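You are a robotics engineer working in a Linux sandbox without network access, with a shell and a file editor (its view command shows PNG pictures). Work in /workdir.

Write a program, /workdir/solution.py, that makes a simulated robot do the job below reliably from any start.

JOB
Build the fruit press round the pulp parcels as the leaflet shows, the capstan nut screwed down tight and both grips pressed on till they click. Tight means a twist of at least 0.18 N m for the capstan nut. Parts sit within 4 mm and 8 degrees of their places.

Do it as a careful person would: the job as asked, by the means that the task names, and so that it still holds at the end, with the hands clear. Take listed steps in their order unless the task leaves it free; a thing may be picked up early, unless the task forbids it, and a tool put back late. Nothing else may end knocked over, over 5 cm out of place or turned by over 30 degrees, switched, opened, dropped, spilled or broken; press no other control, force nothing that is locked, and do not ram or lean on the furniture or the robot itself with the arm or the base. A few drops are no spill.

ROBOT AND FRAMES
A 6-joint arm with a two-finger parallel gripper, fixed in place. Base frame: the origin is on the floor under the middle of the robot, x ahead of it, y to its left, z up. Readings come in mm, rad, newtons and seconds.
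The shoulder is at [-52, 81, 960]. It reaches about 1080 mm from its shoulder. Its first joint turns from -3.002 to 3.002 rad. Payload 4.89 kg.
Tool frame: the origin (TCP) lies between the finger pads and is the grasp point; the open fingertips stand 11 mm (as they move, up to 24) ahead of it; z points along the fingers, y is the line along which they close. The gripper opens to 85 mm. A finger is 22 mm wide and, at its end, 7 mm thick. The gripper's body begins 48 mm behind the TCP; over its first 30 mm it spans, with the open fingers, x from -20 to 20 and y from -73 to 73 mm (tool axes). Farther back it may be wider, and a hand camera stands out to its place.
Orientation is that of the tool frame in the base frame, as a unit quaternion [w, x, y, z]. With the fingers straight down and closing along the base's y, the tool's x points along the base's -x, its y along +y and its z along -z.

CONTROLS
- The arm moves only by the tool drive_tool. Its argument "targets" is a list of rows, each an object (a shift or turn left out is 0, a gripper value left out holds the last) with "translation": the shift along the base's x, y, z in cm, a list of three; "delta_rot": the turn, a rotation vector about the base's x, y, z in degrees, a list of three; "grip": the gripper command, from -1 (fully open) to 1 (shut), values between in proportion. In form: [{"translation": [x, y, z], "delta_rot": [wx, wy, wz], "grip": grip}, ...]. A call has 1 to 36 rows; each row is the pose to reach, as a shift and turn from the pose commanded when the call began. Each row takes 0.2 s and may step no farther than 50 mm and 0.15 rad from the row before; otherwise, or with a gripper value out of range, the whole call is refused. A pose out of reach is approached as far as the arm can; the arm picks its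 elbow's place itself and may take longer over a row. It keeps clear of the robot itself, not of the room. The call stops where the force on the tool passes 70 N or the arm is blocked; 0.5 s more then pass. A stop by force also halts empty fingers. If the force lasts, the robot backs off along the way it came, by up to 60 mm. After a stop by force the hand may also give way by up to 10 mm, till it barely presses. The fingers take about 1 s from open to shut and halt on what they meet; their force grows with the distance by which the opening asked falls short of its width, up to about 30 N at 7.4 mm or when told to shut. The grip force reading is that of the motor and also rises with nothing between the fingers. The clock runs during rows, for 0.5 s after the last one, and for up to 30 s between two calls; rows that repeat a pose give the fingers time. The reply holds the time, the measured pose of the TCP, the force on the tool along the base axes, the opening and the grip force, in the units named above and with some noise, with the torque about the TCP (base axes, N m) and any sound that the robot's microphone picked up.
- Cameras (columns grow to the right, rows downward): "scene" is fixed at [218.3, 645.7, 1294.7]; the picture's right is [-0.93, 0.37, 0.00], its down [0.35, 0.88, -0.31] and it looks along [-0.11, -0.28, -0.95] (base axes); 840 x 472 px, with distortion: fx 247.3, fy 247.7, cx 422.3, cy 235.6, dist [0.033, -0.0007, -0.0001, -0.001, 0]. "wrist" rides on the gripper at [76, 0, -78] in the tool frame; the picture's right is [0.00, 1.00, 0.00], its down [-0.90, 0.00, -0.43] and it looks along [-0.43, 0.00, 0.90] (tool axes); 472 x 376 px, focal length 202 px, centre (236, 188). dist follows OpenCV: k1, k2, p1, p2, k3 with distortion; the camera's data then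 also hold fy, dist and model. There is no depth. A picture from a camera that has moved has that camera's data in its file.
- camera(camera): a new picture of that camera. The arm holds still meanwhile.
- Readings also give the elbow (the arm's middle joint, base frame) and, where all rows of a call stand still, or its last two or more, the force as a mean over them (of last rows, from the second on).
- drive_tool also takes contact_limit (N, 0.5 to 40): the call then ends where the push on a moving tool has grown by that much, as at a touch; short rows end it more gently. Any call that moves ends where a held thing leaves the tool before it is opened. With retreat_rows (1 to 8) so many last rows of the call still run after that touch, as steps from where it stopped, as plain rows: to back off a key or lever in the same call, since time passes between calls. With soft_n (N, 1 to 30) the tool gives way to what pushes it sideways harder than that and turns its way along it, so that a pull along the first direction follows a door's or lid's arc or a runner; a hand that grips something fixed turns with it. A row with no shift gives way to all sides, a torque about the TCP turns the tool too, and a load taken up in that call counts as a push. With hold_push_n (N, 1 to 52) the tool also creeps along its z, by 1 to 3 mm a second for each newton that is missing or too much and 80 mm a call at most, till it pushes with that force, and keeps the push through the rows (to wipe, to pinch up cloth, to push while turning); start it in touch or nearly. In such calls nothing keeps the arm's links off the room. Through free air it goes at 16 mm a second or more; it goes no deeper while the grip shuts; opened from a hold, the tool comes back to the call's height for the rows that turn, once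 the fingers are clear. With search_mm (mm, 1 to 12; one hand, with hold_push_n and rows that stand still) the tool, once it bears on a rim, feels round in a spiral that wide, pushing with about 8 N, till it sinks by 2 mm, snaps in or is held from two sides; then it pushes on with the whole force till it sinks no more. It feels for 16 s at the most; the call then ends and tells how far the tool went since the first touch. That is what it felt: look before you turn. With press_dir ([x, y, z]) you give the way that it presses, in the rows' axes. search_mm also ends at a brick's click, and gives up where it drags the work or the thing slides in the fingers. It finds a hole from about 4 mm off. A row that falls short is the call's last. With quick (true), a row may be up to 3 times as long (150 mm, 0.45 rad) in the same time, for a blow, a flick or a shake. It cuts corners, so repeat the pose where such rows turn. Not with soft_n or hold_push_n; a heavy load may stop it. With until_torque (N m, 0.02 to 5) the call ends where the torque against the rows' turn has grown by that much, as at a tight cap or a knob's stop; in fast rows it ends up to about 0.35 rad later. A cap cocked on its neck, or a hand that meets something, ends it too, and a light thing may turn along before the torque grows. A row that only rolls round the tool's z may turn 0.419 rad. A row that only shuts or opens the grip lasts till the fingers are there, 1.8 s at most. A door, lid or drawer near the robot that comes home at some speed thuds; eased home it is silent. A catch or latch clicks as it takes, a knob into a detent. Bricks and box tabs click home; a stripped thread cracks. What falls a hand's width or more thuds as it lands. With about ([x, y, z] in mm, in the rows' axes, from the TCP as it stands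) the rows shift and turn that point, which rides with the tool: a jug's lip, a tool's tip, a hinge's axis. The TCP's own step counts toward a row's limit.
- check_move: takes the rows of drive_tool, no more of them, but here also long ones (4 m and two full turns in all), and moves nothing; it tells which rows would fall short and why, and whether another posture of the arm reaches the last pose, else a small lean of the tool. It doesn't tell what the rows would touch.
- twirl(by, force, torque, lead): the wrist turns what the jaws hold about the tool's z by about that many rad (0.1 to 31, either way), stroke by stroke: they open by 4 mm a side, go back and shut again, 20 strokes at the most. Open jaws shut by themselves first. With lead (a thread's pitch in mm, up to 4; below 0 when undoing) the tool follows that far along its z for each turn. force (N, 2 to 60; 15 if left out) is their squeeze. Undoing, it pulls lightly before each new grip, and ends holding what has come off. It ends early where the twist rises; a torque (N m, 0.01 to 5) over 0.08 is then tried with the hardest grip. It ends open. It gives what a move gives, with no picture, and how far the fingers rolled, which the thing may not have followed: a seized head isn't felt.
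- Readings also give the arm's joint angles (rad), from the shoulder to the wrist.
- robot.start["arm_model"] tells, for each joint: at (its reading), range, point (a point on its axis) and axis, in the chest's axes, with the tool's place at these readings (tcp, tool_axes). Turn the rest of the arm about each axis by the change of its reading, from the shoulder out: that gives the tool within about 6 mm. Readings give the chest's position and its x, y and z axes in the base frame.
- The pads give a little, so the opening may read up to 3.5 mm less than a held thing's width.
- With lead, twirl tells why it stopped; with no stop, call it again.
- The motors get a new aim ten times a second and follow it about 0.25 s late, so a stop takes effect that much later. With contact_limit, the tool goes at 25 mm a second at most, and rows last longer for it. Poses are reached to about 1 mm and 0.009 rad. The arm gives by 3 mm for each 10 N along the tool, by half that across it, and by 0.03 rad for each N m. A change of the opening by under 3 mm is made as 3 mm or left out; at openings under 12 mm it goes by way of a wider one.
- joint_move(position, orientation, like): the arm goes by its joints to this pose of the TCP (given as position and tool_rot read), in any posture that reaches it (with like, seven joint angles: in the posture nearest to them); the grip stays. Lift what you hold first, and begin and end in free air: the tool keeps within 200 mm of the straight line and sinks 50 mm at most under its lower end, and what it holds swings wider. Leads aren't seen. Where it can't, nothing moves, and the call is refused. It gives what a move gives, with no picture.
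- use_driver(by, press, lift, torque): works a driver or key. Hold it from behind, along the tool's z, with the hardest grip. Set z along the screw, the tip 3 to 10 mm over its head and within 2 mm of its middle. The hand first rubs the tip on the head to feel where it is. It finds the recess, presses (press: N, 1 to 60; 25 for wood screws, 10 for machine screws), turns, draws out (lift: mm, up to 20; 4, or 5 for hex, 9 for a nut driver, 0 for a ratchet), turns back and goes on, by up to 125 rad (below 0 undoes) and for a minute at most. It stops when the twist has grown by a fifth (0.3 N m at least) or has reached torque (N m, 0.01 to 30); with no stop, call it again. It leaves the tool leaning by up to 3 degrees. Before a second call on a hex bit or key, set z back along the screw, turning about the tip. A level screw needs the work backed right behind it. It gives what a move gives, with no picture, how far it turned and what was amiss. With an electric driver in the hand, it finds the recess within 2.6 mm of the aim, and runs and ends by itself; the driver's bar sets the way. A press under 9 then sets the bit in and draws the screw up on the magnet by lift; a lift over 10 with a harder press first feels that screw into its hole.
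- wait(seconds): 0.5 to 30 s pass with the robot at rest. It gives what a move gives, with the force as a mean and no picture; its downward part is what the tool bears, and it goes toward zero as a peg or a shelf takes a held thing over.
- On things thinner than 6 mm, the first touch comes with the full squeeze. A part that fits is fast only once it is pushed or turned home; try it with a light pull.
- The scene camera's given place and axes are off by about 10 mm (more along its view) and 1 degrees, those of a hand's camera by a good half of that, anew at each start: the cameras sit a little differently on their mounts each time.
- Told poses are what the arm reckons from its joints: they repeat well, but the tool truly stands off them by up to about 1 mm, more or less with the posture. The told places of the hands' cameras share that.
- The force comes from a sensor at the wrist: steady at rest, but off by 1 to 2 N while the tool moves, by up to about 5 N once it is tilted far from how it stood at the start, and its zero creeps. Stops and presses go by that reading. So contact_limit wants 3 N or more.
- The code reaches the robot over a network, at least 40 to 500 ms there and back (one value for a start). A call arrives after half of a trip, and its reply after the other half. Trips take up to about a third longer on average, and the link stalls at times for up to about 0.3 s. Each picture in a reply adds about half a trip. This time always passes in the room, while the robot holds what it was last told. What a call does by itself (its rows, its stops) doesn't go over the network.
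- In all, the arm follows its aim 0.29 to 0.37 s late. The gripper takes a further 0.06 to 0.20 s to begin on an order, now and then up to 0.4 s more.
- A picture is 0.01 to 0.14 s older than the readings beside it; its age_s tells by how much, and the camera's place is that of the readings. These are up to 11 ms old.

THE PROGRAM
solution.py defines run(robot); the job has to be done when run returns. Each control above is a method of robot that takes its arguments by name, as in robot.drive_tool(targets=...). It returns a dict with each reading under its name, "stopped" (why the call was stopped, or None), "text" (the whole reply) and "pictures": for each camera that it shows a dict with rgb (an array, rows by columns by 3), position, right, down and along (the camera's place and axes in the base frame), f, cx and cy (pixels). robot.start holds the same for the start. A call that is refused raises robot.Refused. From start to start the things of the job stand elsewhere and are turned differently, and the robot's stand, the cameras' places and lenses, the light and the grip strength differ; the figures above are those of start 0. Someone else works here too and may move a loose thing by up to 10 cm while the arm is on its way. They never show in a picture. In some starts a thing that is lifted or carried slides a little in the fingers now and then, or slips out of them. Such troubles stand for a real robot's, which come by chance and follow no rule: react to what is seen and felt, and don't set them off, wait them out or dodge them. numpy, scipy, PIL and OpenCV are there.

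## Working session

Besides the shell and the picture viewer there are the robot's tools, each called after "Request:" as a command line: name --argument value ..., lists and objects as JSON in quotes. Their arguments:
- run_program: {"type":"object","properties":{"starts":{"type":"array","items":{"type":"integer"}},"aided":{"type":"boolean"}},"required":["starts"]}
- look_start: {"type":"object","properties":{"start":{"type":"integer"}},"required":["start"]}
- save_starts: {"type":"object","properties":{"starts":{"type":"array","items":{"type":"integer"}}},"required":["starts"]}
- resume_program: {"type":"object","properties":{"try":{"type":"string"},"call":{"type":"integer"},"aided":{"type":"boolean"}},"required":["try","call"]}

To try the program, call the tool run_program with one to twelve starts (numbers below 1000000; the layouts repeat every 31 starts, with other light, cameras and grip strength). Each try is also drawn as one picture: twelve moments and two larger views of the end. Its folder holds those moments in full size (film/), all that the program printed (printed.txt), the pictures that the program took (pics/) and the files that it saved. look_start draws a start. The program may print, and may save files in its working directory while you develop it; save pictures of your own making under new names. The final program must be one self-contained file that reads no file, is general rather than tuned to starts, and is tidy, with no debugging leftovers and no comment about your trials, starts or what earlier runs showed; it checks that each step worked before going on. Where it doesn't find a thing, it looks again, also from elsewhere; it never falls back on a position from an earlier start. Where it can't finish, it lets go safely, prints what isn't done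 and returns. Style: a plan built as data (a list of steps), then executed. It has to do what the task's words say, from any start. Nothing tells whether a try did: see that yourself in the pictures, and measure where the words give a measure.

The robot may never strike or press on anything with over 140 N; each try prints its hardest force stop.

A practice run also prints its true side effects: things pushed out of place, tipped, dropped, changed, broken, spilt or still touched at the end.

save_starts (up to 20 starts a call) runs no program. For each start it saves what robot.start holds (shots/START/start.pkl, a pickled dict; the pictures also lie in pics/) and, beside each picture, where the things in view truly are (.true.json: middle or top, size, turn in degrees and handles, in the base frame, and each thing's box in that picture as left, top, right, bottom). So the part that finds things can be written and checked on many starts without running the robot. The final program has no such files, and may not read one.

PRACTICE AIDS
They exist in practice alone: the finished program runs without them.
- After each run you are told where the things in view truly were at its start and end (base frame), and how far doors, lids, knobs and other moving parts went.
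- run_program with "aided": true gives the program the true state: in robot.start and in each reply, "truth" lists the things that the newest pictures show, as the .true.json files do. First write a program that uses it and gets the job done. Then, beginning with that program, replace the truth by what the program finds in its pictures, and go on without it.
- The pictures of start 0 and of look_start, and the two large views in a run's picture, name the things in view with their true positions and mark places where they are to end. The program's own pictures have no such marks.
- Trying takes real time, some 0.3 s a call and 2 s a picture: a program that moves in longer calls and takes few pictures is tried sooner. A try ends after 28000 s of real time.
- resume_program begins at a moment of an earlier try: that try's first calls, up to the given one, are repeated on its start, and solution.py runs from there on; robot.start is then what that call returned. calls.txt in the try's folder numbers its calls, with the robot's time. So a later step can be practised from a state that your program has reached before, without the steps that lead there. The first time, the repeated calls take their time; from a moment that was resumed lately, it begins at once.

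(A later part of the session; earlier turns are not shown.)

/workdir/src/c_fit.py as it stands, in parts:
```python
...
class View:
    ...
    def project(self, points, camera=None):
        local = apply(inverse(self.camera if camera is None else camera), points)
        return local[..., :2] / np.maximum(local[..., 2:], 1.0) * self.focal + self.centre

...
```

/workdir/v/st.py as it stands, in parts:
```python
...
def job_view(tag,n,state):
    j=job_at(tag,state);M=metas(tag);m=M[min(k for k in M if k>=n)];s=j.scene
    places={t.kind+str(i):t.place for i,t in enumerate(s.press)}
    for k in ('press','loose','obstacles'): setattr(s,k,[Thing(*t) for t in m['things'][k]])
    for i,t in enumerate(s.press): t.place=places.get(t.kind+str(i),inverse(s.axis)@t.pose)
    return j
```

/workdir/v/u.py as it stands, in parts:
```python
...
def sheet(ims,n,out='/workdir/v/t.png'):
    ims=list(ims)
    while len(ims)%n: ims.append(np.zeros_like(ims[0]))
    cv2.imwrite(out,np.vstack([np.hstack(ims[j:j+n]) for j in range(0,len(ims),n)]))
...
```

```bash
cd /workdir; cat src/h_job.py
```

```text
# ---------------------------------------------------------------- the job

TOUCH, FIRM, PULL = 6.0, 13.0, 18.0
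NUDGES = [(0, 0), (0, 0), (0, 0)] + [tuple(point) for point in arc(1.8, 0, 300, 6)]
PITCH, TIGHT = 2.0, 0.32
GRIP_PUSHES = (14, 22, 31, 41, 52)


def sits_at(thing, place):
    count = SYMMETRY.get(thing.kind, 1)
    turned = 0 if count == ROUND else wrap(count * (heading(thing.pose) - heading(place))) / count
    return norm((thing.pose - place)[:3, 3]) < 3.2 and abs(turned) < 6.5 * DEG and thing.pose[2, 2] > np.cos(5 * DEG)


class Job:
    """The steps of building the press."""

    def __init__(self, robot):
        self.arm = Arm(robot)
        self.scene = Scene(self.arm)
        self.part = None  # the part being worked on, whose pose is in doubt after a setback
        self.move = None  # the move being made
        self.failed = []  # the grasps of this step that did not get the part into its place
        self.dead_ends = 0  # how often in this step no grasp was found, so that the part had to be measured anew

    def persist(self, action, *arguments):
        """Does a step, with further goes after setbacks."""
        self.failed, self.dead_ends, setbacks = [], 0, set()
        for _ in range(20):
            try:
                action(self, *arguments)
                self.part = self.move = None
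                return
            except Setback as setback:
                setbacks.add(str(setback))
                self.recover()
        raise Trouble("; ".join(sorted(setbacks)))

    def recover(self):
        """Gets back to an empty hand in free air."""
        arm, scene = self.arm, self.scene
        for tries_left in (3, 2, 1, 0):
            try:
                arm.rest()
                if scene.held and (arm.gripping or (self.move.width < 7 and not arm.dropped)):
                    (self.put_back if tries_left else self.let_go)()
                elif scene.held:
                    scene.held.pose, scene.held = arm.tool @ scene.hold, None
                elif arm.gripping:
                    arm.set_opening(arm.opening + RELEASE_PLAY)
                self.rise(max(scene.finder.table + 105, lowest(arm.aim, arm.opening) + 20))
                break
            except Setback:
                continue
        if self.move:
            self.failed.append(self.move.grasp)
        scene.mislay(self.part)
        self.part = self.move = None

    # Planning

    def wary(self, grasps):
        """The grasps, with a higher cost for those that have failed."""
        return [(cost + sum(near(grasp, other, 8, 20 * DEG) for other in self.failed) ** 2, grasp, width)
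                for cost, grasp, width in grasps]

    def ways_to_fit(self, kind):
        """Moves towards fitting a part of this kind, from the most direct one on; some may be empty."""
        scene = self.scene
        rooms = [(thing, scene.room(thing)) for thing in scene.parts(kind)]
        standing = [(thing, room) for thing, room in rooms if thing.lean < SLIGHT_LEAN]
        places = sorted(scene.free_places(kind), key=lambda place: -distance_out(place[:3, 3]))
        # The far staple or grip goes first, as its place leaves the hand fewer ways to come.
        targets = [pose for place in places[:1 if kind in ("staple", "grip") else 2] for pose in alike(kind, place)]
        grasps = self.wary(grasps_of(kind))
        seating = [entry for entry in grasps if kind != "nut" or entry[1][2, 2] < -0.999]
        yield cheapest(best_transfer(room, thing, targets, seating) for thing, room in standing)
        pinches = [(thing, room, self.wary(pinches_of(thing, room.table))) for thing, room in rooms]
        if kind == "staple":
            targets = [pose for place in places for pose in alike(kind, place)]
            yield cheapest(best_pinch(room, thing, some, targets) for thing, room, some in pinches)
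        else:
            yield cheapest(best_detour(room, thing, grasps, room.free_spots(kind), targets, seating) for thing, room in standing)
        yield cheapest(best_pinch(room, thing, some) for thing, room, some in pinches)
        skewed = [(thing, room, self.wary(pinches_of(thing, room.table, SKEWS))) for thing, room in rooms]
        yield cheapest(best_pinch(room, thing, some) for thing, room, some in skewed)
        yield cheapest(self.best_clearing(thing, some + more) for (thing, _, some), (_, _, more) in zip(pinches, skewed))

    def best_clearing(self, wanted, pinches):
        """The easiest way to move aside a part that keeps the hand from the wanted one."""
        scene = self.scene
        others = [other for other in scene.loose if other is not wanted and other.kind != "staple" and other.lean < SLIGHT_LEAN]
        bare = scene.room().only([thing for thing in scene.things(wanted) if thing not in others])
        move, moves = best_pinch(bare, wanted, pinches), []
        if not move.thing:
            return move
        tool, opening = move.source @ move.grasp, opened(move.width)
        arm = [np.linspace(start, end, 9) for start, end, _ in Posture(tool).links]
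        shunned = np.vstack(arm + [apply(tool, hand_bulk(round(opening)).corners)])[:, :2]

        def in_the_way(thing):
            return bare.only([thing]).crowding(tool, opening, back=move.back) == np.inf

        for other in filter(in_the_way, others):
            room = scene.room(other)
            spots = (spot for spot in room.free_spots(other.kind, shunned) if not in_the_way(Thing(other.kind, spot)))
            moves.append(best_detour(room, other, self.wary(grasps_of(other.kind)), spots))
        return cheapest(moves)

    def choose_move(self, kind):
        """The most direct move that is not too hard, else the easiest one."""
        moves = []
        for move in self.ways_to_fit(kind):
            moves.append(move._replace(cost=move.cost + 3 * len(moves)))
            if cheapest(moves).cost < 20 + 4 * len(moves):
                break
        if not cheapest(moves).thing:
            self.part, self.dead_ends = self.scene.parts(kind)[0], self.dead_ends + 1
            raise (Setback if self.dead_ends < 4 else Trouble)(f"there is no way to take hold of the {kind}")
        return cheapest(moves)

    # Handling

    def reach_for(self, thing, tool, opening, back=STRAIGHT_UP):
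        """Looks at a part once more and brings the hand to this pose by it."""
        arm, scene, planned = self.arm, self.scene, thing.pose
        outside = shift(*back) @ tool
        hover = max(8, thing.top + 22 - lowest(outside, opening))
        wide = scene.room().gaps(raised(outside, hover), hand_bulk(85)).min() > 10
        scene.go(within_reach(raised(outside, hover)), 85.0 if wide else opening)
        view = arm.look()
        if not scene.recheck(view, thing):
            self.part = thing
            raise Setback(f"the {thing.kind} was not where it had been")
        scene.watch_neighbours(view, thing)
        change = thing.pose @ inverse(planned)
        change = raised(change, max(0, scene.finder.table + 2 - lowest(change @ tool, opening)))
        tool, outside = change @ tool, shift(*back) @ change @ tool
        if not near(thing.pose, planned, 7, 0.15) or scene.room(thing).crowding(tool, opening, 1.0, back) == np.inf:
            self.move = None
            raise Setback(f"the {thing.kind} needs another grasp")
        self.part = thing
        arm.move(within_reach(raised(outside, hover - 8)), opening=opening)
        if back.any() and arm.feel(outside, TOUCH, slow_end=0):
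            raise Setback(f"the hand met something on its way down to the {thing.kind}")
        if arm.feel(tool, TOUCH, slow_end=0):
            if back.any():
                arm.move(outside, step=10.0)
            raise Setback(f"the hand met something on its way in to the {thing.kind}")

    def take(self, move):
        """Picks a part up."""
        arm, scene, thing, self.move = self.arm, self.scene, move.thing, move
        self.reach_for(thing, move.source @ move.grasp, opened(move.width), move.back)
        arm.set_opening(0.0)
        if not (self.has_hold() and arm.opening < move.width + 6):
            arm.set_opening(opened(move.width))
            arm.move(shift(*move.back) @ arm.aim, step=10.0)
            raise Setback(f"the fingers missed the {thing.kind}")
        scene.held, scene.hold, arm.clicks, arm.dropped = thing, inverse(move.grasp), 0, False
        self.move = move._replace(source=shift(*move.out[:2]) @ arm.aim @ scene.hold)
        for offset in (move.out, max(0, 25 - move.out[2]) * UP):
            if offset.any() and arm.feel(within_reach(shift(*offset) @ arm.aim), PULL, slow_end=0):
                self.move = move._replace(source=arm.aim @ scene.hold)
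                raise Setback(f"the {thing.kind} did not come up with the hand")
        self.check_hold()

    def has_hold(self):
        return self.arm.opening > 0.4 * self.move.width - 2

    def check_hold(self):
        """Measures how the part sits in the hand; gives the picture."""
        view = self.arm.look()
        if not (self.has_hold() and self.scene.refit_held(view)):
            raise Setback(f"the {self.scene.held.kind} has slipped")
        self.move = self.move._replace(width=min(self.move.width, self.arm.opening + 3.5))
        return view

    def rise(self, level):
        """Goes straight up till the fingertips are at this level."""
        lack = level - lowest(self.arm.aim, self.arm.opening)
        if lack > 0:
            self.arm.move(within_reach(raised(self.arm.aim, lack)), step=10.0)

    def let_go(self):
        """Opens the fingers a little and draws clear of the part."""
        arm, scene = self.arm, self.scene
        thing, scene.held = scene.held, None
        thing.pose = arm.tool @ scene.hold
        opening = opened(max(arm.opening, self.move.width), RELEASE_PLAY)
        arm.set_opening(opening)
        back = withdrawal(thing.kind, thing.pose, inverse(scene.hold), opening)
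        if back.any():
            arm.feel(shift(*back) @ arm.aim, TOUCH, slow_end=0)
        self.rise(thing.top + 25)
        return thing

    def put_down(self, spot):
        """Sets the part in the hand on the table, at this spot if the hand can get there."""
        arm, scene = self.arm, self.scene
        thing, room, grasp = scene.held, scene.room(), inverse(scene.hold)
        tool, opening = spot @ grasp, opened(self.move.width, RELEASE_PLAY)
        if awkwardness(tool) + room.crowding(tool, opening, 0.5, withdrawal(thing.kind, spot, grasp, opening)) == np.inf:
            spot = best_release(room, thing, grasp, self.move.width)[1]
            if spot is None:
                raise Setback(f"there is no room to put the {thing.kind} down")
        scene.go(within_reach(raised(spot, 25) @ grasp))
        seen = scene.refit_held(arm.look())
        if seen:
            arm.move(raised(spot, 14) @ inverse(scene.hold))
        arm.feel(raised(spot, -3) @ inverse(scene.hold), TOUCH, slow_end=10)
        if arm.dropped or not self.has_hold():
            raise Setback(f"the {thing.kind} has slipped")
        self.let_go().pose = spot
        if not seen or thing.lean > 0.02 or thing.bottom > room.table + 1:
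            scene.mislay(thing)

    def put_back(self):
        """Takes the part in the hand back to where it came from."""
        taken_at = self.move.source @ self.move.grasp
        self.scene.go(within_reach(raised(taken_at, 25 + self.scene.held.shape.radius)), high=True)
        self.arm.feel(raised(taken_at, -1), TOUCH, slow_end=12)
        self.let_go()

    # Fitting

    def lower_into(self, place):
        """Brings the part in the hand down into its place on the press; gives that place in its carrier's frame."""
        arm, scene = self.arm, self.scene
        kind, opening = scene.held.kind, opened(self.move.width, RELEASE_PLAY)
        carrier, _, stations, entered = SEATS[kind]
        local = inverse(scene.frame(carrier)) @ place

        def tool_at(outward, upward, nudge=(0, 0)):
            spot = scene.frame(carrier) @ local
            out = (spot - scene.axis)[:2, 3] / max(1.0, gap(spot, scene.axis))
            return shift(*outward * out + nudge, upward) @ spot @ inverse(scene.hold)

        def height():
            return (arm.tool @ scene.hold - scene.frame(carrier) @ local)[2, 3]

        scene.go(tool_at(stations[0][0], stations[0][1] + 8))
        for attempt, nudge in enumerate(NUDGES):
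            if not scene.refit_press(self.check_hold()):
                scene.press_astray = True
                raise Setback("the press was not where it had been")
            room = scene.room()
            if room.crowding(tool_at(0, 0), opening, -0.7) == np.inf:
                _, place = room.easiest(alike(kind, scene.frame(carrier) @ local), inverse(scene.hold), opening)
                if place is None:
                    raise Setback(f"the {kind} has turned too far in the fingers")
                local = inverse(scene.frame(carrier)) @ place
                scene.go(tool_at(stations[0][0], stations[0][1] + 8))
                continue
            arm.move(tool_at(*stations[0], nudge))
            if not any(arm.feel(tool_at(*station, nudge), TOUCH, slow_end=0) for station in stations[1:-1]):
                arm.feel(tool_at(stations[-1][0], -3, nudge), TOUCH, slow_start=12 if len(stations) == 2 else 6, slow_end=8)
            if not arm.dropped and height() > entered and attempt in (1, 4):
                arm.press_down(FIRM, search_mm=3)
            if not arm.dropped and height() > (entered if kind == "nut" else 2.5):
                arm.feel(raised(arm.aim, -4 - height()), FIRM, slow_start=6, slow_end=8)
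            if arm.dropped or not self.has_hold():
                raise Setback(f"the {kind} has slipped")
            if height() < entered:
                return local
            arm.move(raised(arm.aim, stations[0][1] + 3 - height()), step=10.0)
        raise Setback(f"the {kind} does not go into its place")

    def bring(self, kind):
        """Fetches a part and lowers it into its place, which it gives in its carrier's frame; the part is still held."""
        for _ in range(6):
            self.part = self.move = None
            move = self.choose_move(kind)
            self.take(move)
            if self.scene.over_press(move.target[:3, 3]):
                return self.lower_into(move.target)
            self.put_down(move.target)
            self.failed.append(move.grasp)
        raise Setback(f"the {kind} could not be brought to the press")

    def leave(self, local):
        """Leaves the part in the hand at its place on the press."""
        thing = self.let_go()
        thing.pose = self.scene.frame(SEATS[thing.kind].carrier) @ local
        self.scene.add_to_press(thing, local)
        return thing

    def sits_right(self, thing):
        """Looks from up to three sides whether the part sits at its place."""
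        scene = self.scene
        for aside in np.array([0, 65, -65]) * DEG:
            view = scene.overlook(thing.middle, aside, 230)
            scene.refit_press(view)
            place = scene.frame(SEATS[thing.kind].carrier) @ thing.place
            agreement = scene.refit_on_press(view, thing, [place])
            if agreement < 0.55:
                agreement = scene.refit_on_press(view, thing, [raised(place, up) for up in (0, 5, 10, 16)], (4, 4, 3, 0.1))
            if agreement > 0.45 and sits_at(thing, place):
                thing.pose = raised(thing.pose, (place - thing.pose)[2, 3])
                return True
        return False

    def reach_hub(self, nut):
        """Brings the open fingers round the nut's hub, across its arms."""
        def tool():
            return raised(min((pose @ grasps_of("nut")[0][1] for pose in alike("nut", nut.pose)), key=awkwardness), 1)
        self.scene.go(raised(tool(), 65), opened(HOLDS["nut"][0]))
        self.scene.refit_press(self.arm.look())
        self.arm.move(raised(tool(), 30))
        if self.arm.feel(tool(), TOUCH, slow_end=0):
            raise Setback("the hand met something on its way down to the nut")

    def look_at_nut(self, nut):
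        self.rise(nut.top + 25)
        view = self.scene.overlook(nut.middle, near=200)
        self.scene.refit_nut(view, nut)
        self.scene.refit_press(view)
        return self.scene.refit_nut(view, nut)

    # The steps

    def look_round(self):
        self.scene.take_stock(self.scene.measure_pan(self.scene.spot_pan()))

    def fit(self, kind):
        """Puts a part in its place on the press, unless one is found sitting there already."""
        scene = self.scene
        for thing, place in itertools.product(scene.parts(kind), scene.free_places(kind)):
            if sits_at(thing, place):
                place = max(alike(kind, place), key=lambda same: same[:3, 0] @ thing.pose[:3, 0])
                thing.pose = shift(*thing.pose[:2, 3], place[2, 3]) @ turn(z=heading(thing.pose))
                scene.add_to_press(thing, inverse(scene.frame(SEATS[kind].carrier)) @ place)
                return
        if not self.sits_right(self.leave(self.bring(kind))):
            raise Setback(f"the {kind} does not stay in its place")

    def screw_down_nut(self):
        """Sets the nut on the spindle, if it is not there yet, and twirls it till it is tight on the plate."""
        arm, scene = self.arm, self.scene
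        for nut in scene.on_press("nut"):
            if not self.look_at_nut(nut):
                self.part = nut
                raise Setback("the nut is not on the spindle")
            self.reach_hub(nut)
        if not scene.on_press("nut"):
            self.bring("nut")
            scene.held.pose = arm.tool @ scene.hold
            scene.add_to_press(scene.held, np.eye(4))
            scene.held = self.part = None
        nut, seat = scene.on_press("nut")[0], (scene.axis @ SEATS["nut"].places[0])[2, 3]
        over_nut = (arm.tool - nut.pose)[2, 3]
        for _ in range(6):
            level = arm.tool[2, 3]
            tight = arm.twirl(by=19, lead=PITCH, torque=TIGHT)
            nut.pose = raised(nut.pose, arm.tool[2, 3] - level)
            seen = scene.refit_nut(arm.look(), nut)
            if not seen or (tight and nut.pose[2, 3] - seat < 3):
                break
            if tight:
                arm.twirl(by=-5, lead=-PITCH)
            else:
                arm.move(raised(arm.aim, min(0, nut.pose[2, 3] + over_nut + 1 - arm.aim[2, 3])))
        if not (self.look_at_nut(nut) and tight and nut.pose[2, 3] - seat < 3):
            raise Setback("the nut does not come down tight on the plate")

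    def press_on_grip(self):
        """Sets a grip on a pin and presses on its top till it clicks."""
        arm, scene = self.arm, self.scene
        grip = self.leave(self.bring("grip"))
        top = np.array([*grip.pose[:2, 3], grip.top])
        tool = hand_pose(top - lowest(FINGERS_DOWN, 0.0) * UP, bearing(top))
        scene.go(raised(tool, 22), 85.0)
        view = arm.look()
        scene.refit_press(view)
        scene.refit_on_press(view, grip)
        tool[:2, 3] = grip.pose[:2, 3]
        arm.set_opening(0.0)
        arm.move(raised(tool, 12))
        touching = arm.feel(raised(tool, -6), TOUCH, slow_end=12)
        for force in GRIP_PUSHES:
            if touching and not arm.clicks:
                arm.press_down(force)
        self.rise(grip.top + 25)
        if not arm.clicks:
            raise Setback("the grip did not click")

    def check_nut(self):
        """Twists the nut once more, in case the work on the grips has loosened it."""
        arm, scene = self.arm, self.scene
        nut = scene.on_press("nut")[0]
        self.reach_hub(nut)
        arm.set_opening(0.0)
        before = arm.tool
        tight = not arm.follow([arm.aim @ turn(z=0.015 * (row + 1)) for row in range(36)], until_torque=TIGHT)
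        for thing in [nut] + scene.on_press("grip"):
            thing.pose = about(nut.pose[:3, 3], turn(z=heading(arm.tool @ inverse(before)))) @ thing.pose
        arm.set_opening(opened(HOLDS["nut"][0], RELEASE_PLAY))
        self.rise(nut.top + 110)
        if not tight:
            raise Setback("the nut has come loose")


PLAN = [
    ("find the pan and the parts", Job.look_round),
    ("drain disc over the spindle", Job.fit, "disc"),
    ("first pulp parcel", Job.fit, "parcel"),
    ("second pulp parcel", Job.fit, "parcel"),
    ("first basket half", Job.fit, "half"),
    ("second basket half", Job.fit, "half"),
    ("first locking staple", Job.fit, "staple"),
    ("second locking staple", Job.fit, "staple"),
    ("first pressing board", Job.fit, "board"),
    ("second pressing board", Job.fit, "board"),
    ("first pressing block", Job.fit, "block"),
    ("second pressing block", Job.fit, "block"),
    ("pressure plate", Job.fit, "plate"),
    ("capstan nut screwed down tight", Job.screw_down_nut),
    ("first grip pressed on", Job.press_on_grip),
    ("second grip pressed on", Job.press_on_grip),
    ("check that the nut is still tight", Job.check_nut),
]


def run(robot):
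    job = Job(robot)
    for number, (_, action, *arguments) in enumerate(PLAN):
        try:
            job.persist(action, *arguments)
        except (Trouble, robot.Refused) as trouble:
            job.recover()
            print("Stopped:", trouble)
            print("Not done:", "; ".join(step[0] for step in PLAN[number:]))
            return
    print("The press is built.")
```

```bash
cd /workdir; cat src/b_parts.py src/z_debug.py; cat v/t29.py v/st.py v/env.py v/show.py
```

```text
# ---------------------------------------------------------------- the parts, each in its own frame

FLOOR, SPINDLE_TOP = 56.0, 212.0
EYE_X, EYE_Y, EYE_TOP, STAVE = 83.7, 11.6, 80.0, 25.0
PIN_X, ARM_TOP, PIN_TOP = 55.5, 10.2, 25.0
PRONG = 29.0


def pan_shape():
    lug = [(x, y, z) for y in (-7, 7) for x, z in ((70.8, FLOOR), (79.2, FLOOR), (79.2, 64.2), (74.2, 64.2))]
    rib = [(x, y, z) for x in (61.2, 72.3) for y, z in ((-1.3, FLOOR), (1.3, FLOOR), (0, 64.7))]
    spout = [(side * x, -y, z) for side in (1, -1)
             for x, y, z in ((16.7, 97, 65), (13.7, 97, 54), (11.1, 127, 56.2), (9.1, 127, 48))]
    spindle = lathe([(6.9, FLOOR), (6.9, 208), (4.5, SPINDLE_TOP)], count=25)
    leg = np.vstack([lathe([(7, 10)], 98, 0, 9), lathe([(8, 52)], 78, 0, 9)])
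    feet = [spun(solid, 45 + 90 * k) for solid in (lathe([(13, 0), (8, 12)], 98, 0, 9), leg) for k in range(4)]
    return Shape([spindle, np.array(spout)] + [spun(lug, 45 + 90 * k) for k in range(4)] + [spun(rib, 0), spun(rib, 180)],
                 hollow=[lathe([(94, 52.8), (98.4, 67.1)], count=73)], lines=[ring(94.3, 67.1)],
                 unseen=feet + [lathe([(94, 53), (95, FLOOR - 0.5)])])


def washer_shape(radius, thickness, hub, height):
    return Shape([lathe([(radius, 0), (radius, thickness)], count=49), lathe([(hub, thickness), (hub, height)])],
                 lines=[ring(7.8, height)], step=1.5)


def parcel_shape():
    def outline(inset):
        start = np.arcsin((19.6 + inset) / (55.5 - inset)) / DEG
        bow = arc(55.5 - inset, start, 180 - start, 21)
        return np.vstack([bow, [(bow[-1, 0] + 3.6, 14.5 + inset), (bow[0, 0] - 3.6, 14.5 + inset)]]) - (0, 35)
    layers = ((3.7, 0), (1.1, 1.8), (0, 6.1))
    return Shape([np.vstack([prism(outline(inset), z, 58 - z) for inset, z in layers])], crease=80)


def half_shape():
    def stave(k):
        start, end = 90 + STAVE * k - 10.75 - 1.6 * (k == -3), 90 + STAVE * k + 10.75 + 1.6 * (k == 3)
        return prism(np.vstack([arc(69.3, start, end, 5), arc(60.6, end, start, 2)]) - (0, 40), 0, 84.8)
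    eyes = [lathe([(8.5, 56.1), (8.5, EYE_TOP)], x, EYE_Y - 40, 25) for x in (EYE_X, -EYE_X)]
    return Shape([stave(k) for k in range(-3, 4)] + eyes,
                 lines=[ring(5.7, EYE_TOP, x, EYE_Y - 40) for x in (EYE_X, -EYE_X)],
                 bands=[prism(arc(71.05, 2.55, 177.45, 29) - (0, 40), z) for z in (14.65, 28.4, 61.85, 74.65)])


def board_shape():
    def tooth(*section):
        return np.array([(x, y, z) for y in (-8.1, 8.1) for x, z in section], float)
    outer = tooth((38.6, 29.2), (39.7, 35), (42.3, 35), (42.3, 29.2))
    return Shape([prism(arc(58, 1.5, 178.5, 25) - (0, 29.5), 0, 11.5), box(-42.3, 42.3, -8.1, 8.1, 11.5, 29.2),
                  tooth((-9.1, 29.2), (-8.8, 35), (8.8, 35), (9.1, 29.2)), outer, outer * (-1, 1, 1)])


def nut_shape():
    ends = [lathe([(radius, low), (radius, high)], x, 0, 21) for x in (PIN_X, -PIN_X)
            for radius, low, high in ((10.8, 0, ARM_TOP), (3.2, ARM_TOP, PIN_TOP))]
    return Shape([lathe([(14.7, 0), (14.7, 28)]), box(-PIN_X, PIN_X, -6.9, 6.9, 0.1, ARM_TOP - 0.1)] + ends,
                 lines=[ring(7.5, 28)], step=1.5)


def staple_shape():
    prongs = [lathe([(1.2, 0), (2.4, 2.5), (2.4, PRONG)], x, 0, 17) for x in (EYE_Y, -EYE_Y)]
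    return Shape([box(-17.3, 17.3, -3.6, 3.6, PRONG, 50)] + prongs, step=1.0)


SHAPES = {
    "pan": pan_shape(),
    "disc": washer_shape(58.5, 3.5, 12.4, 36),
    "parcel": parcel_shape(),
    "half": half_shape(),
    "staple": staple_shape(),
    "holder": Shape([box(-30, 30, -35, 35, 0, 20)]),
    "board": board_shape(),
    "block": Shape([box(-45.8, 45.8, -11.85, 11.85, 0.2, 23.7)]),
    "plate": washer_shape(42, 5.9, 15.9, 18),
    "nut": nut_shape(),
    "grip": Shape([lathe([(9.6, 0), (10.55, 14), (11.7, 30.5), (11.4, 36), (9.55, 41.3)], count=25)], crease=40, step=1.0),
}
SHAPES["bowl"] = Shape(SHAPES["pan"].solids[:1], hollow=SHAPES["pan"].solids[-1:], lines=[ring(94.3, 67.1)])
SHAPES["bore"] = Shape([lathe([(7.8, 0), (7.8, 0.5)])])
RACK_SEATS = [shift(0, y, 4) for y in (20, -20)]
SHAPES["rack"] = Shape(SHAPES["holder"].solids + [apply(seat, SHAPES["staple"].solids[0]) for seat in RACK_SEATS])
SHAPES["leaflet"] = Shape([np.array([(x, y, z) for y in (-217, 217) for x, z in ((0, 0), (147, 273), (190, 0))], float)], step=9)

# How many times a part looks the same in a turn about its z axis; round ones count as ROUND.
ROUND = 24
SYMMETRY = {"disc": ROUND, "plate": ROUND, "grip": ROUND, "block": 2, "staple": 2, "nut": 2, "rack": 2, "holder": 2}
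# How a part lies on the table where it does not stand on its base.
LYING = {"grip": shift(0, 21, 9.6) @ turn(x=86.1 * DEG)}
# Turns that put another face up and still leave a part the same.
FLIPS = {"parcel": [about((0, 0, 29), turn(y=np.pi))],
         "block": [about((0, 0, 11.95), turn(x=k * np.pi / 2)) for k in (1, 2, 3)]}
# Changes of pose that leave a part's outline much the same.
LOOKALIKES = {"half": [shift(y=-40) @ turn(z=side * STAVE * DEG) @ shift(y=40) for side in (1, -1)],
              "grip": [inverse(LYING["grip"]) @ turn(z=np.pi) @ LYING["grip"]]}
# Colours as (mean, spread) of log red/green, log green/blue and log red, all relative to the table top.
RED = ((0.95, 0.06, -0.15), (0.33, 0.08, 0.5))
PINE = ((0.26, 0.43, 0.0), (0.07, 0.11, 0.28))
BRASS = ((0.32, 1.1, 0.0), (0.14, 0.3, 0.35))
IRON = ((0.05, -0.03, -1.25), (0.07, 0.09, 0.36))
COLOURS = {
    "pan": [RED],
    "nut": [RED],
    "parcel": [((0.14, 0.21, 0.05), (0.045, 0.055, 0.22))],
    "half": [((0.37, 0.5, -0.3), (0.07, 0.12, 0.38)), ((0.15, 0.12, -1.25), (0.12, 0.18, 0.25))],
    "board": [PINE],
    "holder": [PINE],
    "rack": [PINE, BRASS],
    "staple": [BRASS],
    "block": [((0.42, 0.32, -0.6), (0.075, 0.09, 0.36))],
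    "plate": [IRON],
    "grip": [((0.46, 0.38, 0.0), (0.12, 0.17, 0.2))],
    "leaflet": [((0.45, 0.2, -0.3), (0.17, 0.17, 0.6)), ((0.2, 0.2, -0.1), (0.05, 0.1, 0.5))],
}


def coloured(kind):
    """The solids that have the part's colour: all but the pan's spindle and the staple's prongs."""
    return SHAPES[kind].solids[{"pan": slice(1, None), "staple": slice(1)}.get(kind, slice(None))]


def lying(kind):
    return LYING.get(kind, np.eye(4))


def alike(kind, pose):
    """The poses, turned about its z axis, in which the part looks just the same."""
    count = SYMMETRY.get(kind, 1)
    return [pose @ turn(z=2 * np.pi * k / count) for k in range(count)]


def tidiest(kind, pose):
    """Of the poses in which the part looks just the same, the one nearest to how it is laid out."""
    poses = alike(kind, pose) if kind in LYING else [pose] + [pose @ flip for flip in FLIPS.get(kind, ())]
    return max(poses, key=lambda same: same[2, :3] @ lying(kind)[2, :3])


@lru_cache(maxsize=None)
def rests_of(kind):
    """The directions in a part that point up when it rests on a table, on one side or another."""
    rests = [lying(kind)[2, :3]]
    for up in SHAPES[kind].settle(directions(150)):
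        if (np.array(rests) @ up).max() < np.cos(12 * DEG):
            rests.append(up)
    return np.array(rests)


# ---- practice only
import os, pickle, sys, time
np.set_printoptions(suppress=True, linewidth=200, precision=1)
_D = dict(n=0, calls=0, robot=None, log=None, clock=0, truth=None, step=0, job=None)
def _log(*a):
    if _D['log'] is None: _D['log'] = open('log.txt', 'w')
    print('[%d %.0fs]' % (_D['calls'], _D['clock']), *a, file=_D['log'], flush=True)
class _R:
    def __init__(s, r): s.r = r; s.start = r.start; s.Refused = r.Refused
    def __getattr__(s, name):
        def call(**k):
            o = getattr(s.r, name)(**k); _D['calls'] += 1; _D['clock'] = o.get('clock', _D['clock'])
            _D['F'] = o['wrist_force'][2] if 'wrist_force' in o else _D.get('F')
            if o.get('truth'): _D['truth'] = o['truth']
            known = ('clock', 'position', 'tool_rot', 'wrist_force', 'ft_torque', 'opening', 'grasp_force', 'joint', 'elbow', 'chest', 'truth', 'taken')
            extra = [l for l in o['text'].split('\n') if not l.startswith(known)]
            if name != 'camera' and (extra or o['stopped'] or name != 'drive_tool' or len(k) > 1 or len(k['targets']) == 1):
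                _log(' ', name, {a: b for a, b in k.items() if a != 'targets'}, 'z', o.get('position', [0] * 3)[2] if 'left the tool' not in o['text'] else o['position'], 'F', o.get('wrist_force'), 'T', o.get('ft_torque'), 'op', o.get('opening'), o.get('grasp_force'), '|'.join(extra)[:260].replace("the commanded pose now lies on the row's line as far as the tool got", ''))
            return o
        return call
def _draw(entries, tag):
    ims = []
    for v in list({id(e[0]): e[0] for e in entries}.values())[:1]:
        im = cv2.resize(v.rgb[..., ::-1], None, fx=2, fy=2, interpolation=cv2.INTER_CUBIC)
        for w, cam, S, T, others in entries:
            if w is v:
                for q in v.project(apply(T, S.points[v.visible(S, T, others)])) * 2 + .5: im[int(q[1]):int(q[1]) + 2, int(q[0]):int(q[0]) + 2] = (0, 255, 0)
        ims.append(im)
    os.makedirs('dbg', exist_ok=True); cv2.imwrite('dbg/%03d_%s.jpg' % (_D['calls'], tag), ims[0], [1, 92])
_fit = fit_edges
def fit_edges(scene, spread, reaches):
    x, a, n = _fit(scene, spread, reaches); _D['last'] = (scene, x, a, n); _D['best'] = max(_D.get('best', 0), a); _D['fits'] = _D.get('fits', 0) + 1; return x, a, n
def _six(T): return '%s %s' % (T[:3, 3].round(1), (rotvec(T) / DEG).round(1))
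def _wrap(cls, name, after):
    f = getattr(cls, name)
    def g(*a, **k):
        pre = after(None, None, *a, **k); r = f(*a, **k); after(r, [pre], *a, **k); return r
    setattr(cls, name, g)
def _held(r, pre, s, view):
    if pre is None: _D['best'] = _D['fits'] = 0; return s.hold
    _log('held', s.held.kind, r, _six(inverse(PADS) @ s.hold @ inverse(pre[0]) @ PADS), 'ag %.2f n %d fits %d' % (_D['best'], _D['last'][3], _D['fits']), 'op', s.arm.opening, 'Fz', _D.get('F')); _draw([(view, view.camera, s.held.shape, view.tool @ s.hold, ())], 'held')
def _press(r, pre, s, view, *a):
    if pre is None: return s.axis
    sc, x, a, n = _D['last']; _log('press', (x[:4] * [1, 1, 1, 57.3]).round(1), 'ag %.2f n %d' % (a, n), 'own', (np.abs(np.r_[0, 0, 0, x[4:]].reshape(-1, 3)).max(0) * [1, 1, 57.3]).round(1)); _draw(sc(0 * x), 'press')
def _on(r, pre, s, view, thing, *a):
    if pre is None: return thing.pose
    _log('onpress', thing.kind, 'ag %.2f n %d' % (r, _D['last'][3]), _six(inverse(s.axis) @ thing.pose), 'moved', (thing.pose - pre[0])[:3, 3].round(1)); _draw([(view, view.camera, thing.shape, thing.pose, screens(s.things(thing)))], 'on')
_wrap(Scene, 'refit_on_press', _on)
def _init(s, *a): Exception.__init__(s, *a); _log('!!!!!', type(s).__name__, *a)
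Trouble.__init__ = _init
def _low(r, pre, s, place):
    if pre is None: return inverse(s.scene.axis) @ place
    _log('lowered', s.scene.held.kind, (s.arm.tool @ s.scene.hold - s.scene.frame(SEATS[s.scene.held.kind].carrier) @ r)[:3, 3].round(1))
_wrap(Job, 'lower_into', _low)
def _re(r, pre, s, view, thing):
    if pre is None: return thing.pose
    _log('recheck', thing.kind, r, _six(inverse(pre[0]) @ thing.pose), 'ag %.2f' % refine([view], thing.kind, thing.pose, (1, 1, .1, .01), (1.5,))[1], 'at', thing.middle.round()); _draw([(view, view.camera, thing.shape, thing.pose, ())], 'recheck')
def _mv(r, pre, s, kind):
    if pre is None: return time.process_time()
    m = r; T = m.source @ m.grasp
    more = 'w %.0f back %s%s -> %s tilt %.0f lean %.0f' % (m.width, m.back.round(), '' if m.out is m.back else ' out %s' % m.out.round(), 'press' if s.scene.over_press(m.target[:3, 3]) else m.target[:3, 3].round(), np.arccos(-(m.target @ m.grasp)[2, 2]) / DEG, Thing(m.thing.kind, m.target).lean / DEG)
    _log('move', m.thing.kind, 'lean %.0f cost %.1f tilt %.0f cam %s' % (m.thing.lean / DEG, m.cost, np.arccos(-T[2, 2]) / DEG, 'low' if T[2, 0] < 1e-6 else 'high'), more, 'at', m.thing.middle.round(), 'r %.0f cpu %.1f' % (distance_out(m.thing.middle), time.process_time() - pre[0]))
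def _stock(r, pre, s, *a):
    if pre is None: return time.process_time()
    _log('pan', _six(s.axis), 'mount', _six(s.arm.mount_error), 'stock', *['%s %.2f' % (t.kind, t.score) for t in s.loose + s.obstacles], 'cpu %.0f' % (time.process_time() - pre[0]))
def _say(name):
    def f(r, pre, s, *a, **k):
        if pre is not None: _log(name, *[x for x in a if isinstance(x, (str, float, int))], '->', r if isinstance(r, (bool, float, int, type(None), np.bool_)) else '')
    return f
_wrap(Scene, 'refit_held', _held); _wrap(Scene, 'refit_press', _press); _wrap(Scene, 'recheck', _re); _wrap(Job, 'choose_move', _mv); _wrap(Scene, 'take_stock', _stock)
for _c, _n in ((Scene, 'seek'), (Scene, 'follow_press'), (Job, 'put_back'), (Job, 'recover'), (Job, 'put_down'), (Job, 'sits_right')): _wrap(_c, _n, _say(_n))
def _ff(r, pre, s, views, kind, *a):
    if pre is None: return time.process_time()
    _log('fallen', kind, 'score %.2f lean %.0f bottom %.1f at' % (r.score, r.lean / DEG, r.bottom - s.table), r.middle.round(), 'up', r.pose[2, :3].round(1), 'cpu %.0f' % (time.process_time() - pre[0]))
    if r.score: _draw([(v, v.camera, r.shape, r.pose, ()) for v in views], 'fallen')
_wrap(Finder, 'find_fallen', _ff)
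_look = Arm.look; _VM = {}
def _look2(s):
    v = _look(s); sc = _D['job'].scene if _D['job'] else None
    _VM[_D['calls']] = dict(tool=v.tool, opening=v.opening, hold=sc and sc.hold, held=sc and sc.held and sc.held.kind, things=sc and {k: [(t.kind, t.pose) for t in getattr(sc, k)] for k in ('press', 'loose', 'obstacles')})
    pickle.dump(_VM, open('views.pkl', 'wb')); return v
Arm.look = _look2
def _state(job):
    s = job.scene; f = lambda L: [(t.kind, t.pose) for t in L]
    return dict(places=[t.place for t in s.press], press=f(s.press), loose=f(s.loose), obstacles=f(s.obstacles), area=s.area, footprint=s.footprint, table=s.finder.table, tint=s.finder.tint, top=s.finder.top, mounts=job.arm.mounts, err=job.arm.mount_error, aim=job.arm.aim)
def _restore(job, d):
    s = job.scene; s.area, s.footprint, s.finder = d['area'], d['footprint'], Finder(d['table'], d['tint'])
    s.finder.top = d['top']
    for k in ('press', 'loose', 'obstacles'): setattr(s, k, [Thing(*t) for t in d[k]])
    for t, p in zip(s.press, d.get('places', ())): t.place = p
    job.arm.mounts, job.arm.mount_error, job.arm.aim, job.arm.doubt = d['mounts'], d['err'], d['aim'], .2
_run = run
def run(robot):
    global PLAN
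    R = _R(robot); t0 = time.time(); first = 0
    def stepper(i, name, action):
        def f(job, *a):
            _D['job'] = job; _D['stepname'] = name
            if RESUME and i == RESUME['step'] and not job.scene.press: _restore(job, RESUME)
            _log('=====', i, name, 'real %.0f cpu %.0f' % (time.time() - t0, time.process_time())); action(job, *a)
            R.wait(seconds=0.5); os.makedirs('state', exist_ok=True); pickle.dump(dict(_state(job), step=i + 1, call=_D['calls']), open('state/%02d.pkl' % (i + 1), 'wb'))
        return f
    PLAN = [(n, stepper(i, n, f), *a) for i, (n, f, *a) in enumerate(PLAN)][RESUME['step'] if RESUME else 0:STOP]
    if RESUME:
        _D['calls'] = RESUME['call']; R.start = dict(robot.start, pictures=robot.camera(camera='wrist')['pictures']); _D['calls'] += 1
    _run(R); _log('end real %.0f cpu %.0f' % (time.time() - t0, time.process_time()))
from st import *
ims=[]
for tag,state,calls,k in (('030_start16',4,[140,142,144],'half'),('030_start16',4,[210,212,214],'half'),('030_start16',4,[186,188,190],'half')):
    V,st=loadrun(tag,calls);j=job_view(tag,calls[0],state);s=j.scene;F=s.finder;vs=list(V.values())
    t0=time.time();t=F.find_fallen(vs,k,s.axis[:3,3]+100*UP,240,s.things(),s.free_places(k));print('%.2f'%t.score,t.middle.round(1),t.lean/DEG,time.time()-t0)
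    ims+=[ov(v,k,t.pose,c=v.project(s.axis[:3,3]+100*UP),w=170,h=130,s=3,others=screens(s.press)) for v in vs]
u.sheet(ims,3,'/workdir/v/t.png')
from env import *
def job_at(tag,n):
    d=pickle.load(open(rundir(tag)+'/state/%02d.pkl'%n,'rb'))
    j=Job.__new__(Job);j.failed=[];j.dead_ends=9;s=j.scene=Scene(None);s.area,s.footprint,s.finder=d['area'],d['footprint'],Finder(d['table'],d['tint']);s.finder.top=d['top']
    for k in ('press','loose','obstacles'): setattr(s,k,[Thing(*t) for t in d[k]])
    for t,p in zip(s.press,d['places']): t.place=p
    return j
def job_view(tag,n,state):
    j=job_at(tag,state);M=metas(tag);m=M[min(k for k in M if k>=n)];s=j.scene
    places={t.kind+str(i):t.place for i,t in enumerate(s.press)}
    for k in ('press','loose','obstacles'): setattr(s,k,[Thing(*t) for t in m['things'][k]])
    for i,t in enumerate(s.press): t.place=places.get(t.kind+str(i),inverse(s.axis)@t.pose)
    return j
import glob,pickle,sys,time,u
for f in sorted(glob.glob('/workdir/src/[a-h]_*.py')): exec(compile(open(f).read(),f,'exec'))
KIND={'fruit press pan':'pan','drain disc':'disc','pulp parcel':'parcel','basket half':'half','locking staple':'staple','pressing board':'board','pressing block':'block','pressure plate':'plate','capstan nut':'nut','wooden grip':'grip','staple block':'holder'}
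def true_pose(t):
    k=KIND.get(t['name']);x,y,z=t['centre'];T=shift(x,y,740)@turn(z=t['yaw']*DEG)
    if k=='pan': T=T@shift(0,15)
    if k=='half': T=T@shift(0,4)
    if k in('block','holder','staple'): T=T@turn(z=np.pi/2)
    if k=='staple': T=raised(T,4)
    if k=='grip': T=T@turn(z=-np.pi/2)@shift(0,21,9.3)@turn(x=85.5*DEG)
    return k,T
def load(f):
    d=pickle.load(open(f,'rb'));return [(t,View(P,T,o)) for t,P,T,o in d['views']],[true_pose(t) for t in d['truth'] if t['name'] in KIND]
def overlay(v,things,c=None,w=472,h=376,s=1):
    c=np.array([236,188]) if c is None else c
    im=u.crop(dict(rgb=v.rgb),c,w,h,s)
    for S,T in things:
        S=SHAPES[S] if isinstance(S,str) else S
        for q in v.project(apply(T,S.points[v.visible(S,T,[(SHAPES[a] if isinstance(a,str) else a,b) for a,b in things if b is not T])])):
            q=(q-[c[0]-w/2,c[1]-h/2])*s+(s-1)/2
            if 0<=q[0]<im.shape[1]-1 and 0<=q[1]<im.shape[0]-1: im[int(round(q[1])),int(round(q[0]))]=(0,255,0)
    return im
np.set_printoptions(suppress=True,linewidth=170)
import json,os
def rundir(tag): return (glob.glob('/workdir/runs/'+tag) or sorted(glob.glob('/workdir/runs/*'+tag+'*')))[-1]
def loadrun(tag,calls=None,state=1):
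    d=rundir(tag);st=pickle.load(open(f'{d}/state/%02d.pkl'%state,'rb')) if os.path.exists(f'{d}/state/%02d.pkl'%state) else None
    meta=pickle.load(open(d+'/views.pkl','rb')) if os.path.exists(d+'/views.pkl') else {};V={}
    fs=sorted(glob.glob(d+'/pics/*_wrist.json'),key=lambda f:int(os.path.basename(f).split('_')[0]))
    for f,n in zip(fs[::-1],sorted(meta)[::-1]):
        if calls is not None and n not in calls: continue
        P=json.load(open(f));P['rgb']=cv2.imread(f[:-4]+'png')[...,::-1];v=View(P,np.eye(4),meta.get(n,{}).get('opening',85))
        if st: v.tool=v.told@inverse(st['mounts'][0]);v.camera=v.told@st['err']
        if n in meta: v.tool=meta[n]['tool'];v.meta=meta[n]
        V[n]=v
    return dict(sorted(V.items())),st

def ov(v,S,T,c=None,w=200,h=160,s=3,others=(),gamma=.7):
    S=SHAPES[S] if isinstance(S,str) else S
    if c is None: q=v.project(apply(T,S.points[v.visible(S,T,others)]));c=(q.min(0)+q.max(0))/2
    im=(255*(u.crop(dict(rgb=v.rgb),c,w,h,s)/255)**gamma).astype('u1')
    for q in v.project(apply(T,S.points[v.visible(S,T,others)])):
        q=(q-[c[0]-w/2,c[1]-h/2])*s+(s-1)/2;cv2.circle(im,tuple(np.round(q).astype(int)),1,(0,255,0),-1)
    return im
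def metas(tag): return pickle.load(open(rundir(tag)+'/views.pkl','rb'))
import sys,glob,cv2,u
d=(glob.glob('/workdir/runs/'+sys.argv[1]) or sorted(glob.glob('/workdir/runs/*'+sys.argv[1]+'*')))[-1]
fs=[f for a in sys.argv[2:] for f in sorted(glob.glob(d+'/dbg/'+a+'*'))]
n=len(fs);sc=1 if n==1 else .8 if n<=2 else .55 if n<=6 else .4
print([f.split('/')[-1] for f in fs])
u.sheet([cv2.resize(cv2.imread(f),None,fx=sc,fy=sc,interpolation=cv2.INTER_AREA) for f in fs],min(n,2 if n<=2 else 3 if n<=6 else 4))
```

```bash
cd /workdir; awk -F'[][ ]' '$2>=355 && $2<=400' runs/038_start37/log.txt | cut -c1-200 | head -40; echo; awk -F'[][ ]' '$2>=230 && $2<=275' runs/038_start47/log.txt | cut -c1-200 | head -30; echo;  awk -F'[][ ]' '$2>=290 && $2<=330' runs/038_start38/log.txt | cut -c1-200 | head -30
```

```text
[357 881s] press [-0.1 -0.7  0.1  0.2] ag 0.66 n 2836 own [0.8 0.5 0.3]
[357 881s] onpress half ag 0.76 n 830 [-0.8 40.5 55.7] [0. 0. 0.] moved [ 0.1 -0.1 -0.3]
[357 881s] sits_right -> True
[358 883s]   wait {'seconds': 0.5} z 966.0 F [0.7, -0.5, -0.1] T [0.07, 0.1, 0.02] op 85.1 0.0 mean force: [0.98, -0.58, 0.02]
[358 883s] ===== 6 first locking staple real 894 cpu 100
[358 883s] move staple lean 0 cost 2.4 tilt 0 cam low w 35 back [0. 0. 0.] -> press tilt 0 lean 0 at [ 251. -581.  770.] r 611 cpu 0.1
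[360 888s] recheck staple True [ 0.  -0.8 -0.2] [ 0.   0.  -0.8] ag 0.58 at [ 252. -580.  770.]
[361 890s]   drive_tool {} z 829.8 F [0.3, -0.3, 0.0] T [0.04, 0.06, 0.02] op 50.0 0.0 
[362 892s]   drive_tool {'contact_limit': 6.0} z 803.0 F [0.4, -0.2, 0.4] T [0.02, 0.06, 0.01] op 50.0 0.1 
[363 894s]   drive_tool {} z 803.1 F [0.5, -0.4, 1.0] T [0.06, 0.09, 0.01] op 35.9 40.0 mean force: [0.54, -0.43, 0.71]
[364 896s]   drive_tool {'contact_limit': 18.0} z [251.8, -580.4, 828.2] F [0.8, 0.2, -0.1] T [-0.04, 0.13, -0.01] op 1.5 1.2 stopped in row 5: the held thing left the tool; the commanded pose is now 
[364 896s] !!!!! Setback the staple did not come up with the hand
[365 897s]   wait {'seconds': 0.5} z 828.1 F [1.1, -0.1, -0.1] T [0.0, 0.17, 0.0] op 0.0 31.7 mean force: [0.96, -0.1, -0.18]
[366 899s] recover -> None
[366 899s] ===== 6 first locking staple real 905 cpu 100
[367 900s]   drive_tool {} z 874.4 F [0.4, -0.5, -0.4] T [0.06, 0.06, -0.01] op 0.0 32.3 
[373 914s] fallen staple score 0.00 lean 0 bottom 0.0 at [  0.   0. 765.] up [0. 0. 1.] cpu 0
[396 971s] fallen staple score 0.00 lean 0 bottom 0.0 at [  0.   0. 765.] up [0. 0. 1.] cpu 2

[230 516s]   drive_tool {'contact_limit': 6.0} z 907.8 F [0.3, -0.3, 0.9] T [0.0, 0.0, 0.02] op 36.0 30.7 stopped in row 19: the force on the tool changed by as much as was asked; the commanded pose n
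[230 516s] lowered staple [-0.4  0.   0.5]
[231 517s]   drive_tool {} z 907.8 F [0.2, 0.1, 0.5] T [-0.03, 0.03, 0.02] op 43.9 0.0 mean force: [0.28, -0.19, 0.31]
[233 520s]   drive_tool {} z 949.5 F [0.4, -0.2, -0.5] T [0.03, 0.04, 0.03] op 43.9 0.1 
[235 523s] press [ 0.1 -0.   0.1 -0.2] ag 0.48 n 3027 own [0.4 0.7 0.7]
[235 523s] onpress staple ag 0.79 n 154 [-83.1  -2.  106.6] [ 0.  0. 90.] moved [-0.4 -0.2 -0.4]
[235 523s] sits_right -> True
[236 524s]   wait {'seconds': 0.5} z 999.6 F [0.4, -0.2, 0.2] T [0.02, 0.06, 0.01] op 85.2 0.0 mean force: [0.38, -0.21, 0.28]
[236 524s] ===== 7 second locking staple real 521 cpu 86
[236 524s] move staple lean 0 cost 2.4 tilt 14 cam low w 35 back [0. 0. 0.] -> press tilt 14 lean 0 at [ 560. -142.  769.] r 520 cpu 0.0
[238 529s] recheck staple False [0. 0. 0.] [ 0.  0. -0.] ag 0.40 at [ 560. -142.  769.]
[238 529s] !!!!! Setback the staple was not where it had been
[239 530s]   wait {'seconds': 0.5} z 839.3 F [0.6, 0.7, 0.5] T [-0.08, 0.11, -0.01] op 85.2 0.1 mean force: [0.72, 0.63, 0.4]
[240 531s] recover -> None
[240 531s] ===== 7 second locking staple real 526 cpu 87
[246 543s] fallen staple score 0.53 lean 147 bottom 13.3 at [ 568. -130.  776.] up [ 0.  -0.6 -0.8] cpu 9
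[252 568s] fallen staple score 0.49 lean 61 bottom 26.0 at [ 571. -139.  787.] up [0.7 0.5 0.5] cpu 9
[274 625s] fallen staple score 0.38 lean 98 bottom 184.4 at [ 728. -143.  932.] up [-0.1 -1.  -0.1] cpu 7

[292 633s] press [ 0.9 -0.  -0.5  0.2] ag 0.70 n 2782 own [0.6 0.4 0.3]
[292 633s] onpress half ag 0.79 n 868 [ -0.1 -40.2  55.6] [  0.    0.  179.7] moved [ 0.1 -0.1 -0.4]
[292 633s] sits_right -> True
[293 634s]   wait {'seconds': 0.5} z 966.7 F [-0.1, -0.6, 0.4] T [0.08, 0.01, 0.02] op 85.1 0.0 mean force: [-0.13, -0.46, 0.15]
[293 634s] ===== 6 first locking staple real 597 cpu 84
[293 634s] move staple lean 0 cost 2.5 tilt 14 cam low w 35 back [0. 0. 0.] -> press tilt 14 lean 0 at [ 264. -434.  769.] r 480 cpu 0.1
[295 640s] recheck staple True [-1.  -0.5  0. ] [0.  0.  0.3] ag 0.58 at [ 266. -434.  769.]
[296 642s]   drive_tool {} z 830.7 F [-0.5, 0.3, -0.2] T [-0.06, -0.03, 0.03] op 50.4 0.1 
[297 644s]   drive_tool {'contact_limit': 6.0} z 804.7 F [-0.1, 0.0, 0.0] T [-0.01, 0.01, 0.0] op 50.4 0.1 
[298 646s]   drive_tool {} z 804.8 F [0.0, -0.1, 0.4] T [0.03, 0.06, -0.01] op 36.1 40.6 mean force: [-0.04, -0.05, 0.19]
[299 647s]   drive_tool {'contact_limit': 18.0} z 829.4 F [-0.4, 0.1, -1.3] T [-0.06, 0.0, -0.01] op 36.1 41.1 
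[300 647s] held staple True [-1.9  0.   1.9] [ 0.1 -0.2  0.3] ag 0.77 n 236 fits 1 op 36.1 Fz -1.3
[301 650s]   drive_tool {} z [333.8, -438.9, 847.0] F [-0.3, -0.2, -0.5] T [-0.02, 0.0, 0.0] op 0.0 32.6 stopped in row 5: the held thing left the tool; the commanded pose is now the measured one
[301 650s] !!!!! Setback the arm was stopped: stopped in row 5: the held thing left the tool; the commanded pose is now the measured one
[302 651s]   wait {'seconds': 0.5} z 847.3 F [-0.6, -0.1, -0.5] T [-0.02, -0.04, 0.01] op 0.0 32.6 mean force: [-0.46, 0.0, -0.4]
[303 652s] recover -> None
[303 652s] ===== 6 first locking staple real 610 cpu 85
[304 653s]   drive_tool {} z 889.6 F [-0.1, -0.2, -0.5] T [0.01, 0.02, -0.02] op 0.0 32.8 
[310 664s] fallen staple score 0.00 lean 0 bottom 0.0 at [  0.   0. 765.] up [0. 0. 1.] cpu 0
```

```bash
cd /workdir/v; python3 show.py 038_start47 238_re 2[0-3]?_re; ls ../runs/038_start47/dbg | tail -20
```

```text
['238_recheck.jpg', '203_recheck.jpg', '221_recheck.jpg', '238_recheck.jpg']
226_held.jpg
228_held.jpg
228_press.jpg
235_on.jpg
235_press.jpg
238_recheck.jpg
246_fallen.jpg
252_fallen.jpg
274_fallen.jpg
286_press.jpg
292_fallen.jpg
298_fallen.jpg
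298_press.jpg
310_press.jpg
316_fallen.jpg
316_press.jpg
328_press.jpg
334_fallen.jpg
334_press.jpg
346_press.jpg
```

```bash
cd /workdir/v; cat > t30.py <<'E'
from st import *
ims=[]
for tag,state,calls in (('038_start37',6,[360,369,371,373]),('038_start47',7,[221,238,242,244]),('038_start38',6,[295,306,308,310])):
    V,st=loadrun(tag,calls);j=job_view(tag,calls[1],state);s=j.scene
    h=[t for t in s.obstacles if t.kind=='holder'][0]
    print(V.keys())
    for v in V.values():
        ims.append(ov(v,'rack',h.pose,c=v.project(h.middle),w=150,h=120,s=3))
u.sheet(ims,4,'/workdir/v/t.png')
E
OMP_NUM_THREADS=1 python3 t30.py
```

```text
dict_keys([360, 369, 371, 373])
dict_keys([221, 238, 242, 244])
dict_keys([295, 306, 308, 310])
```

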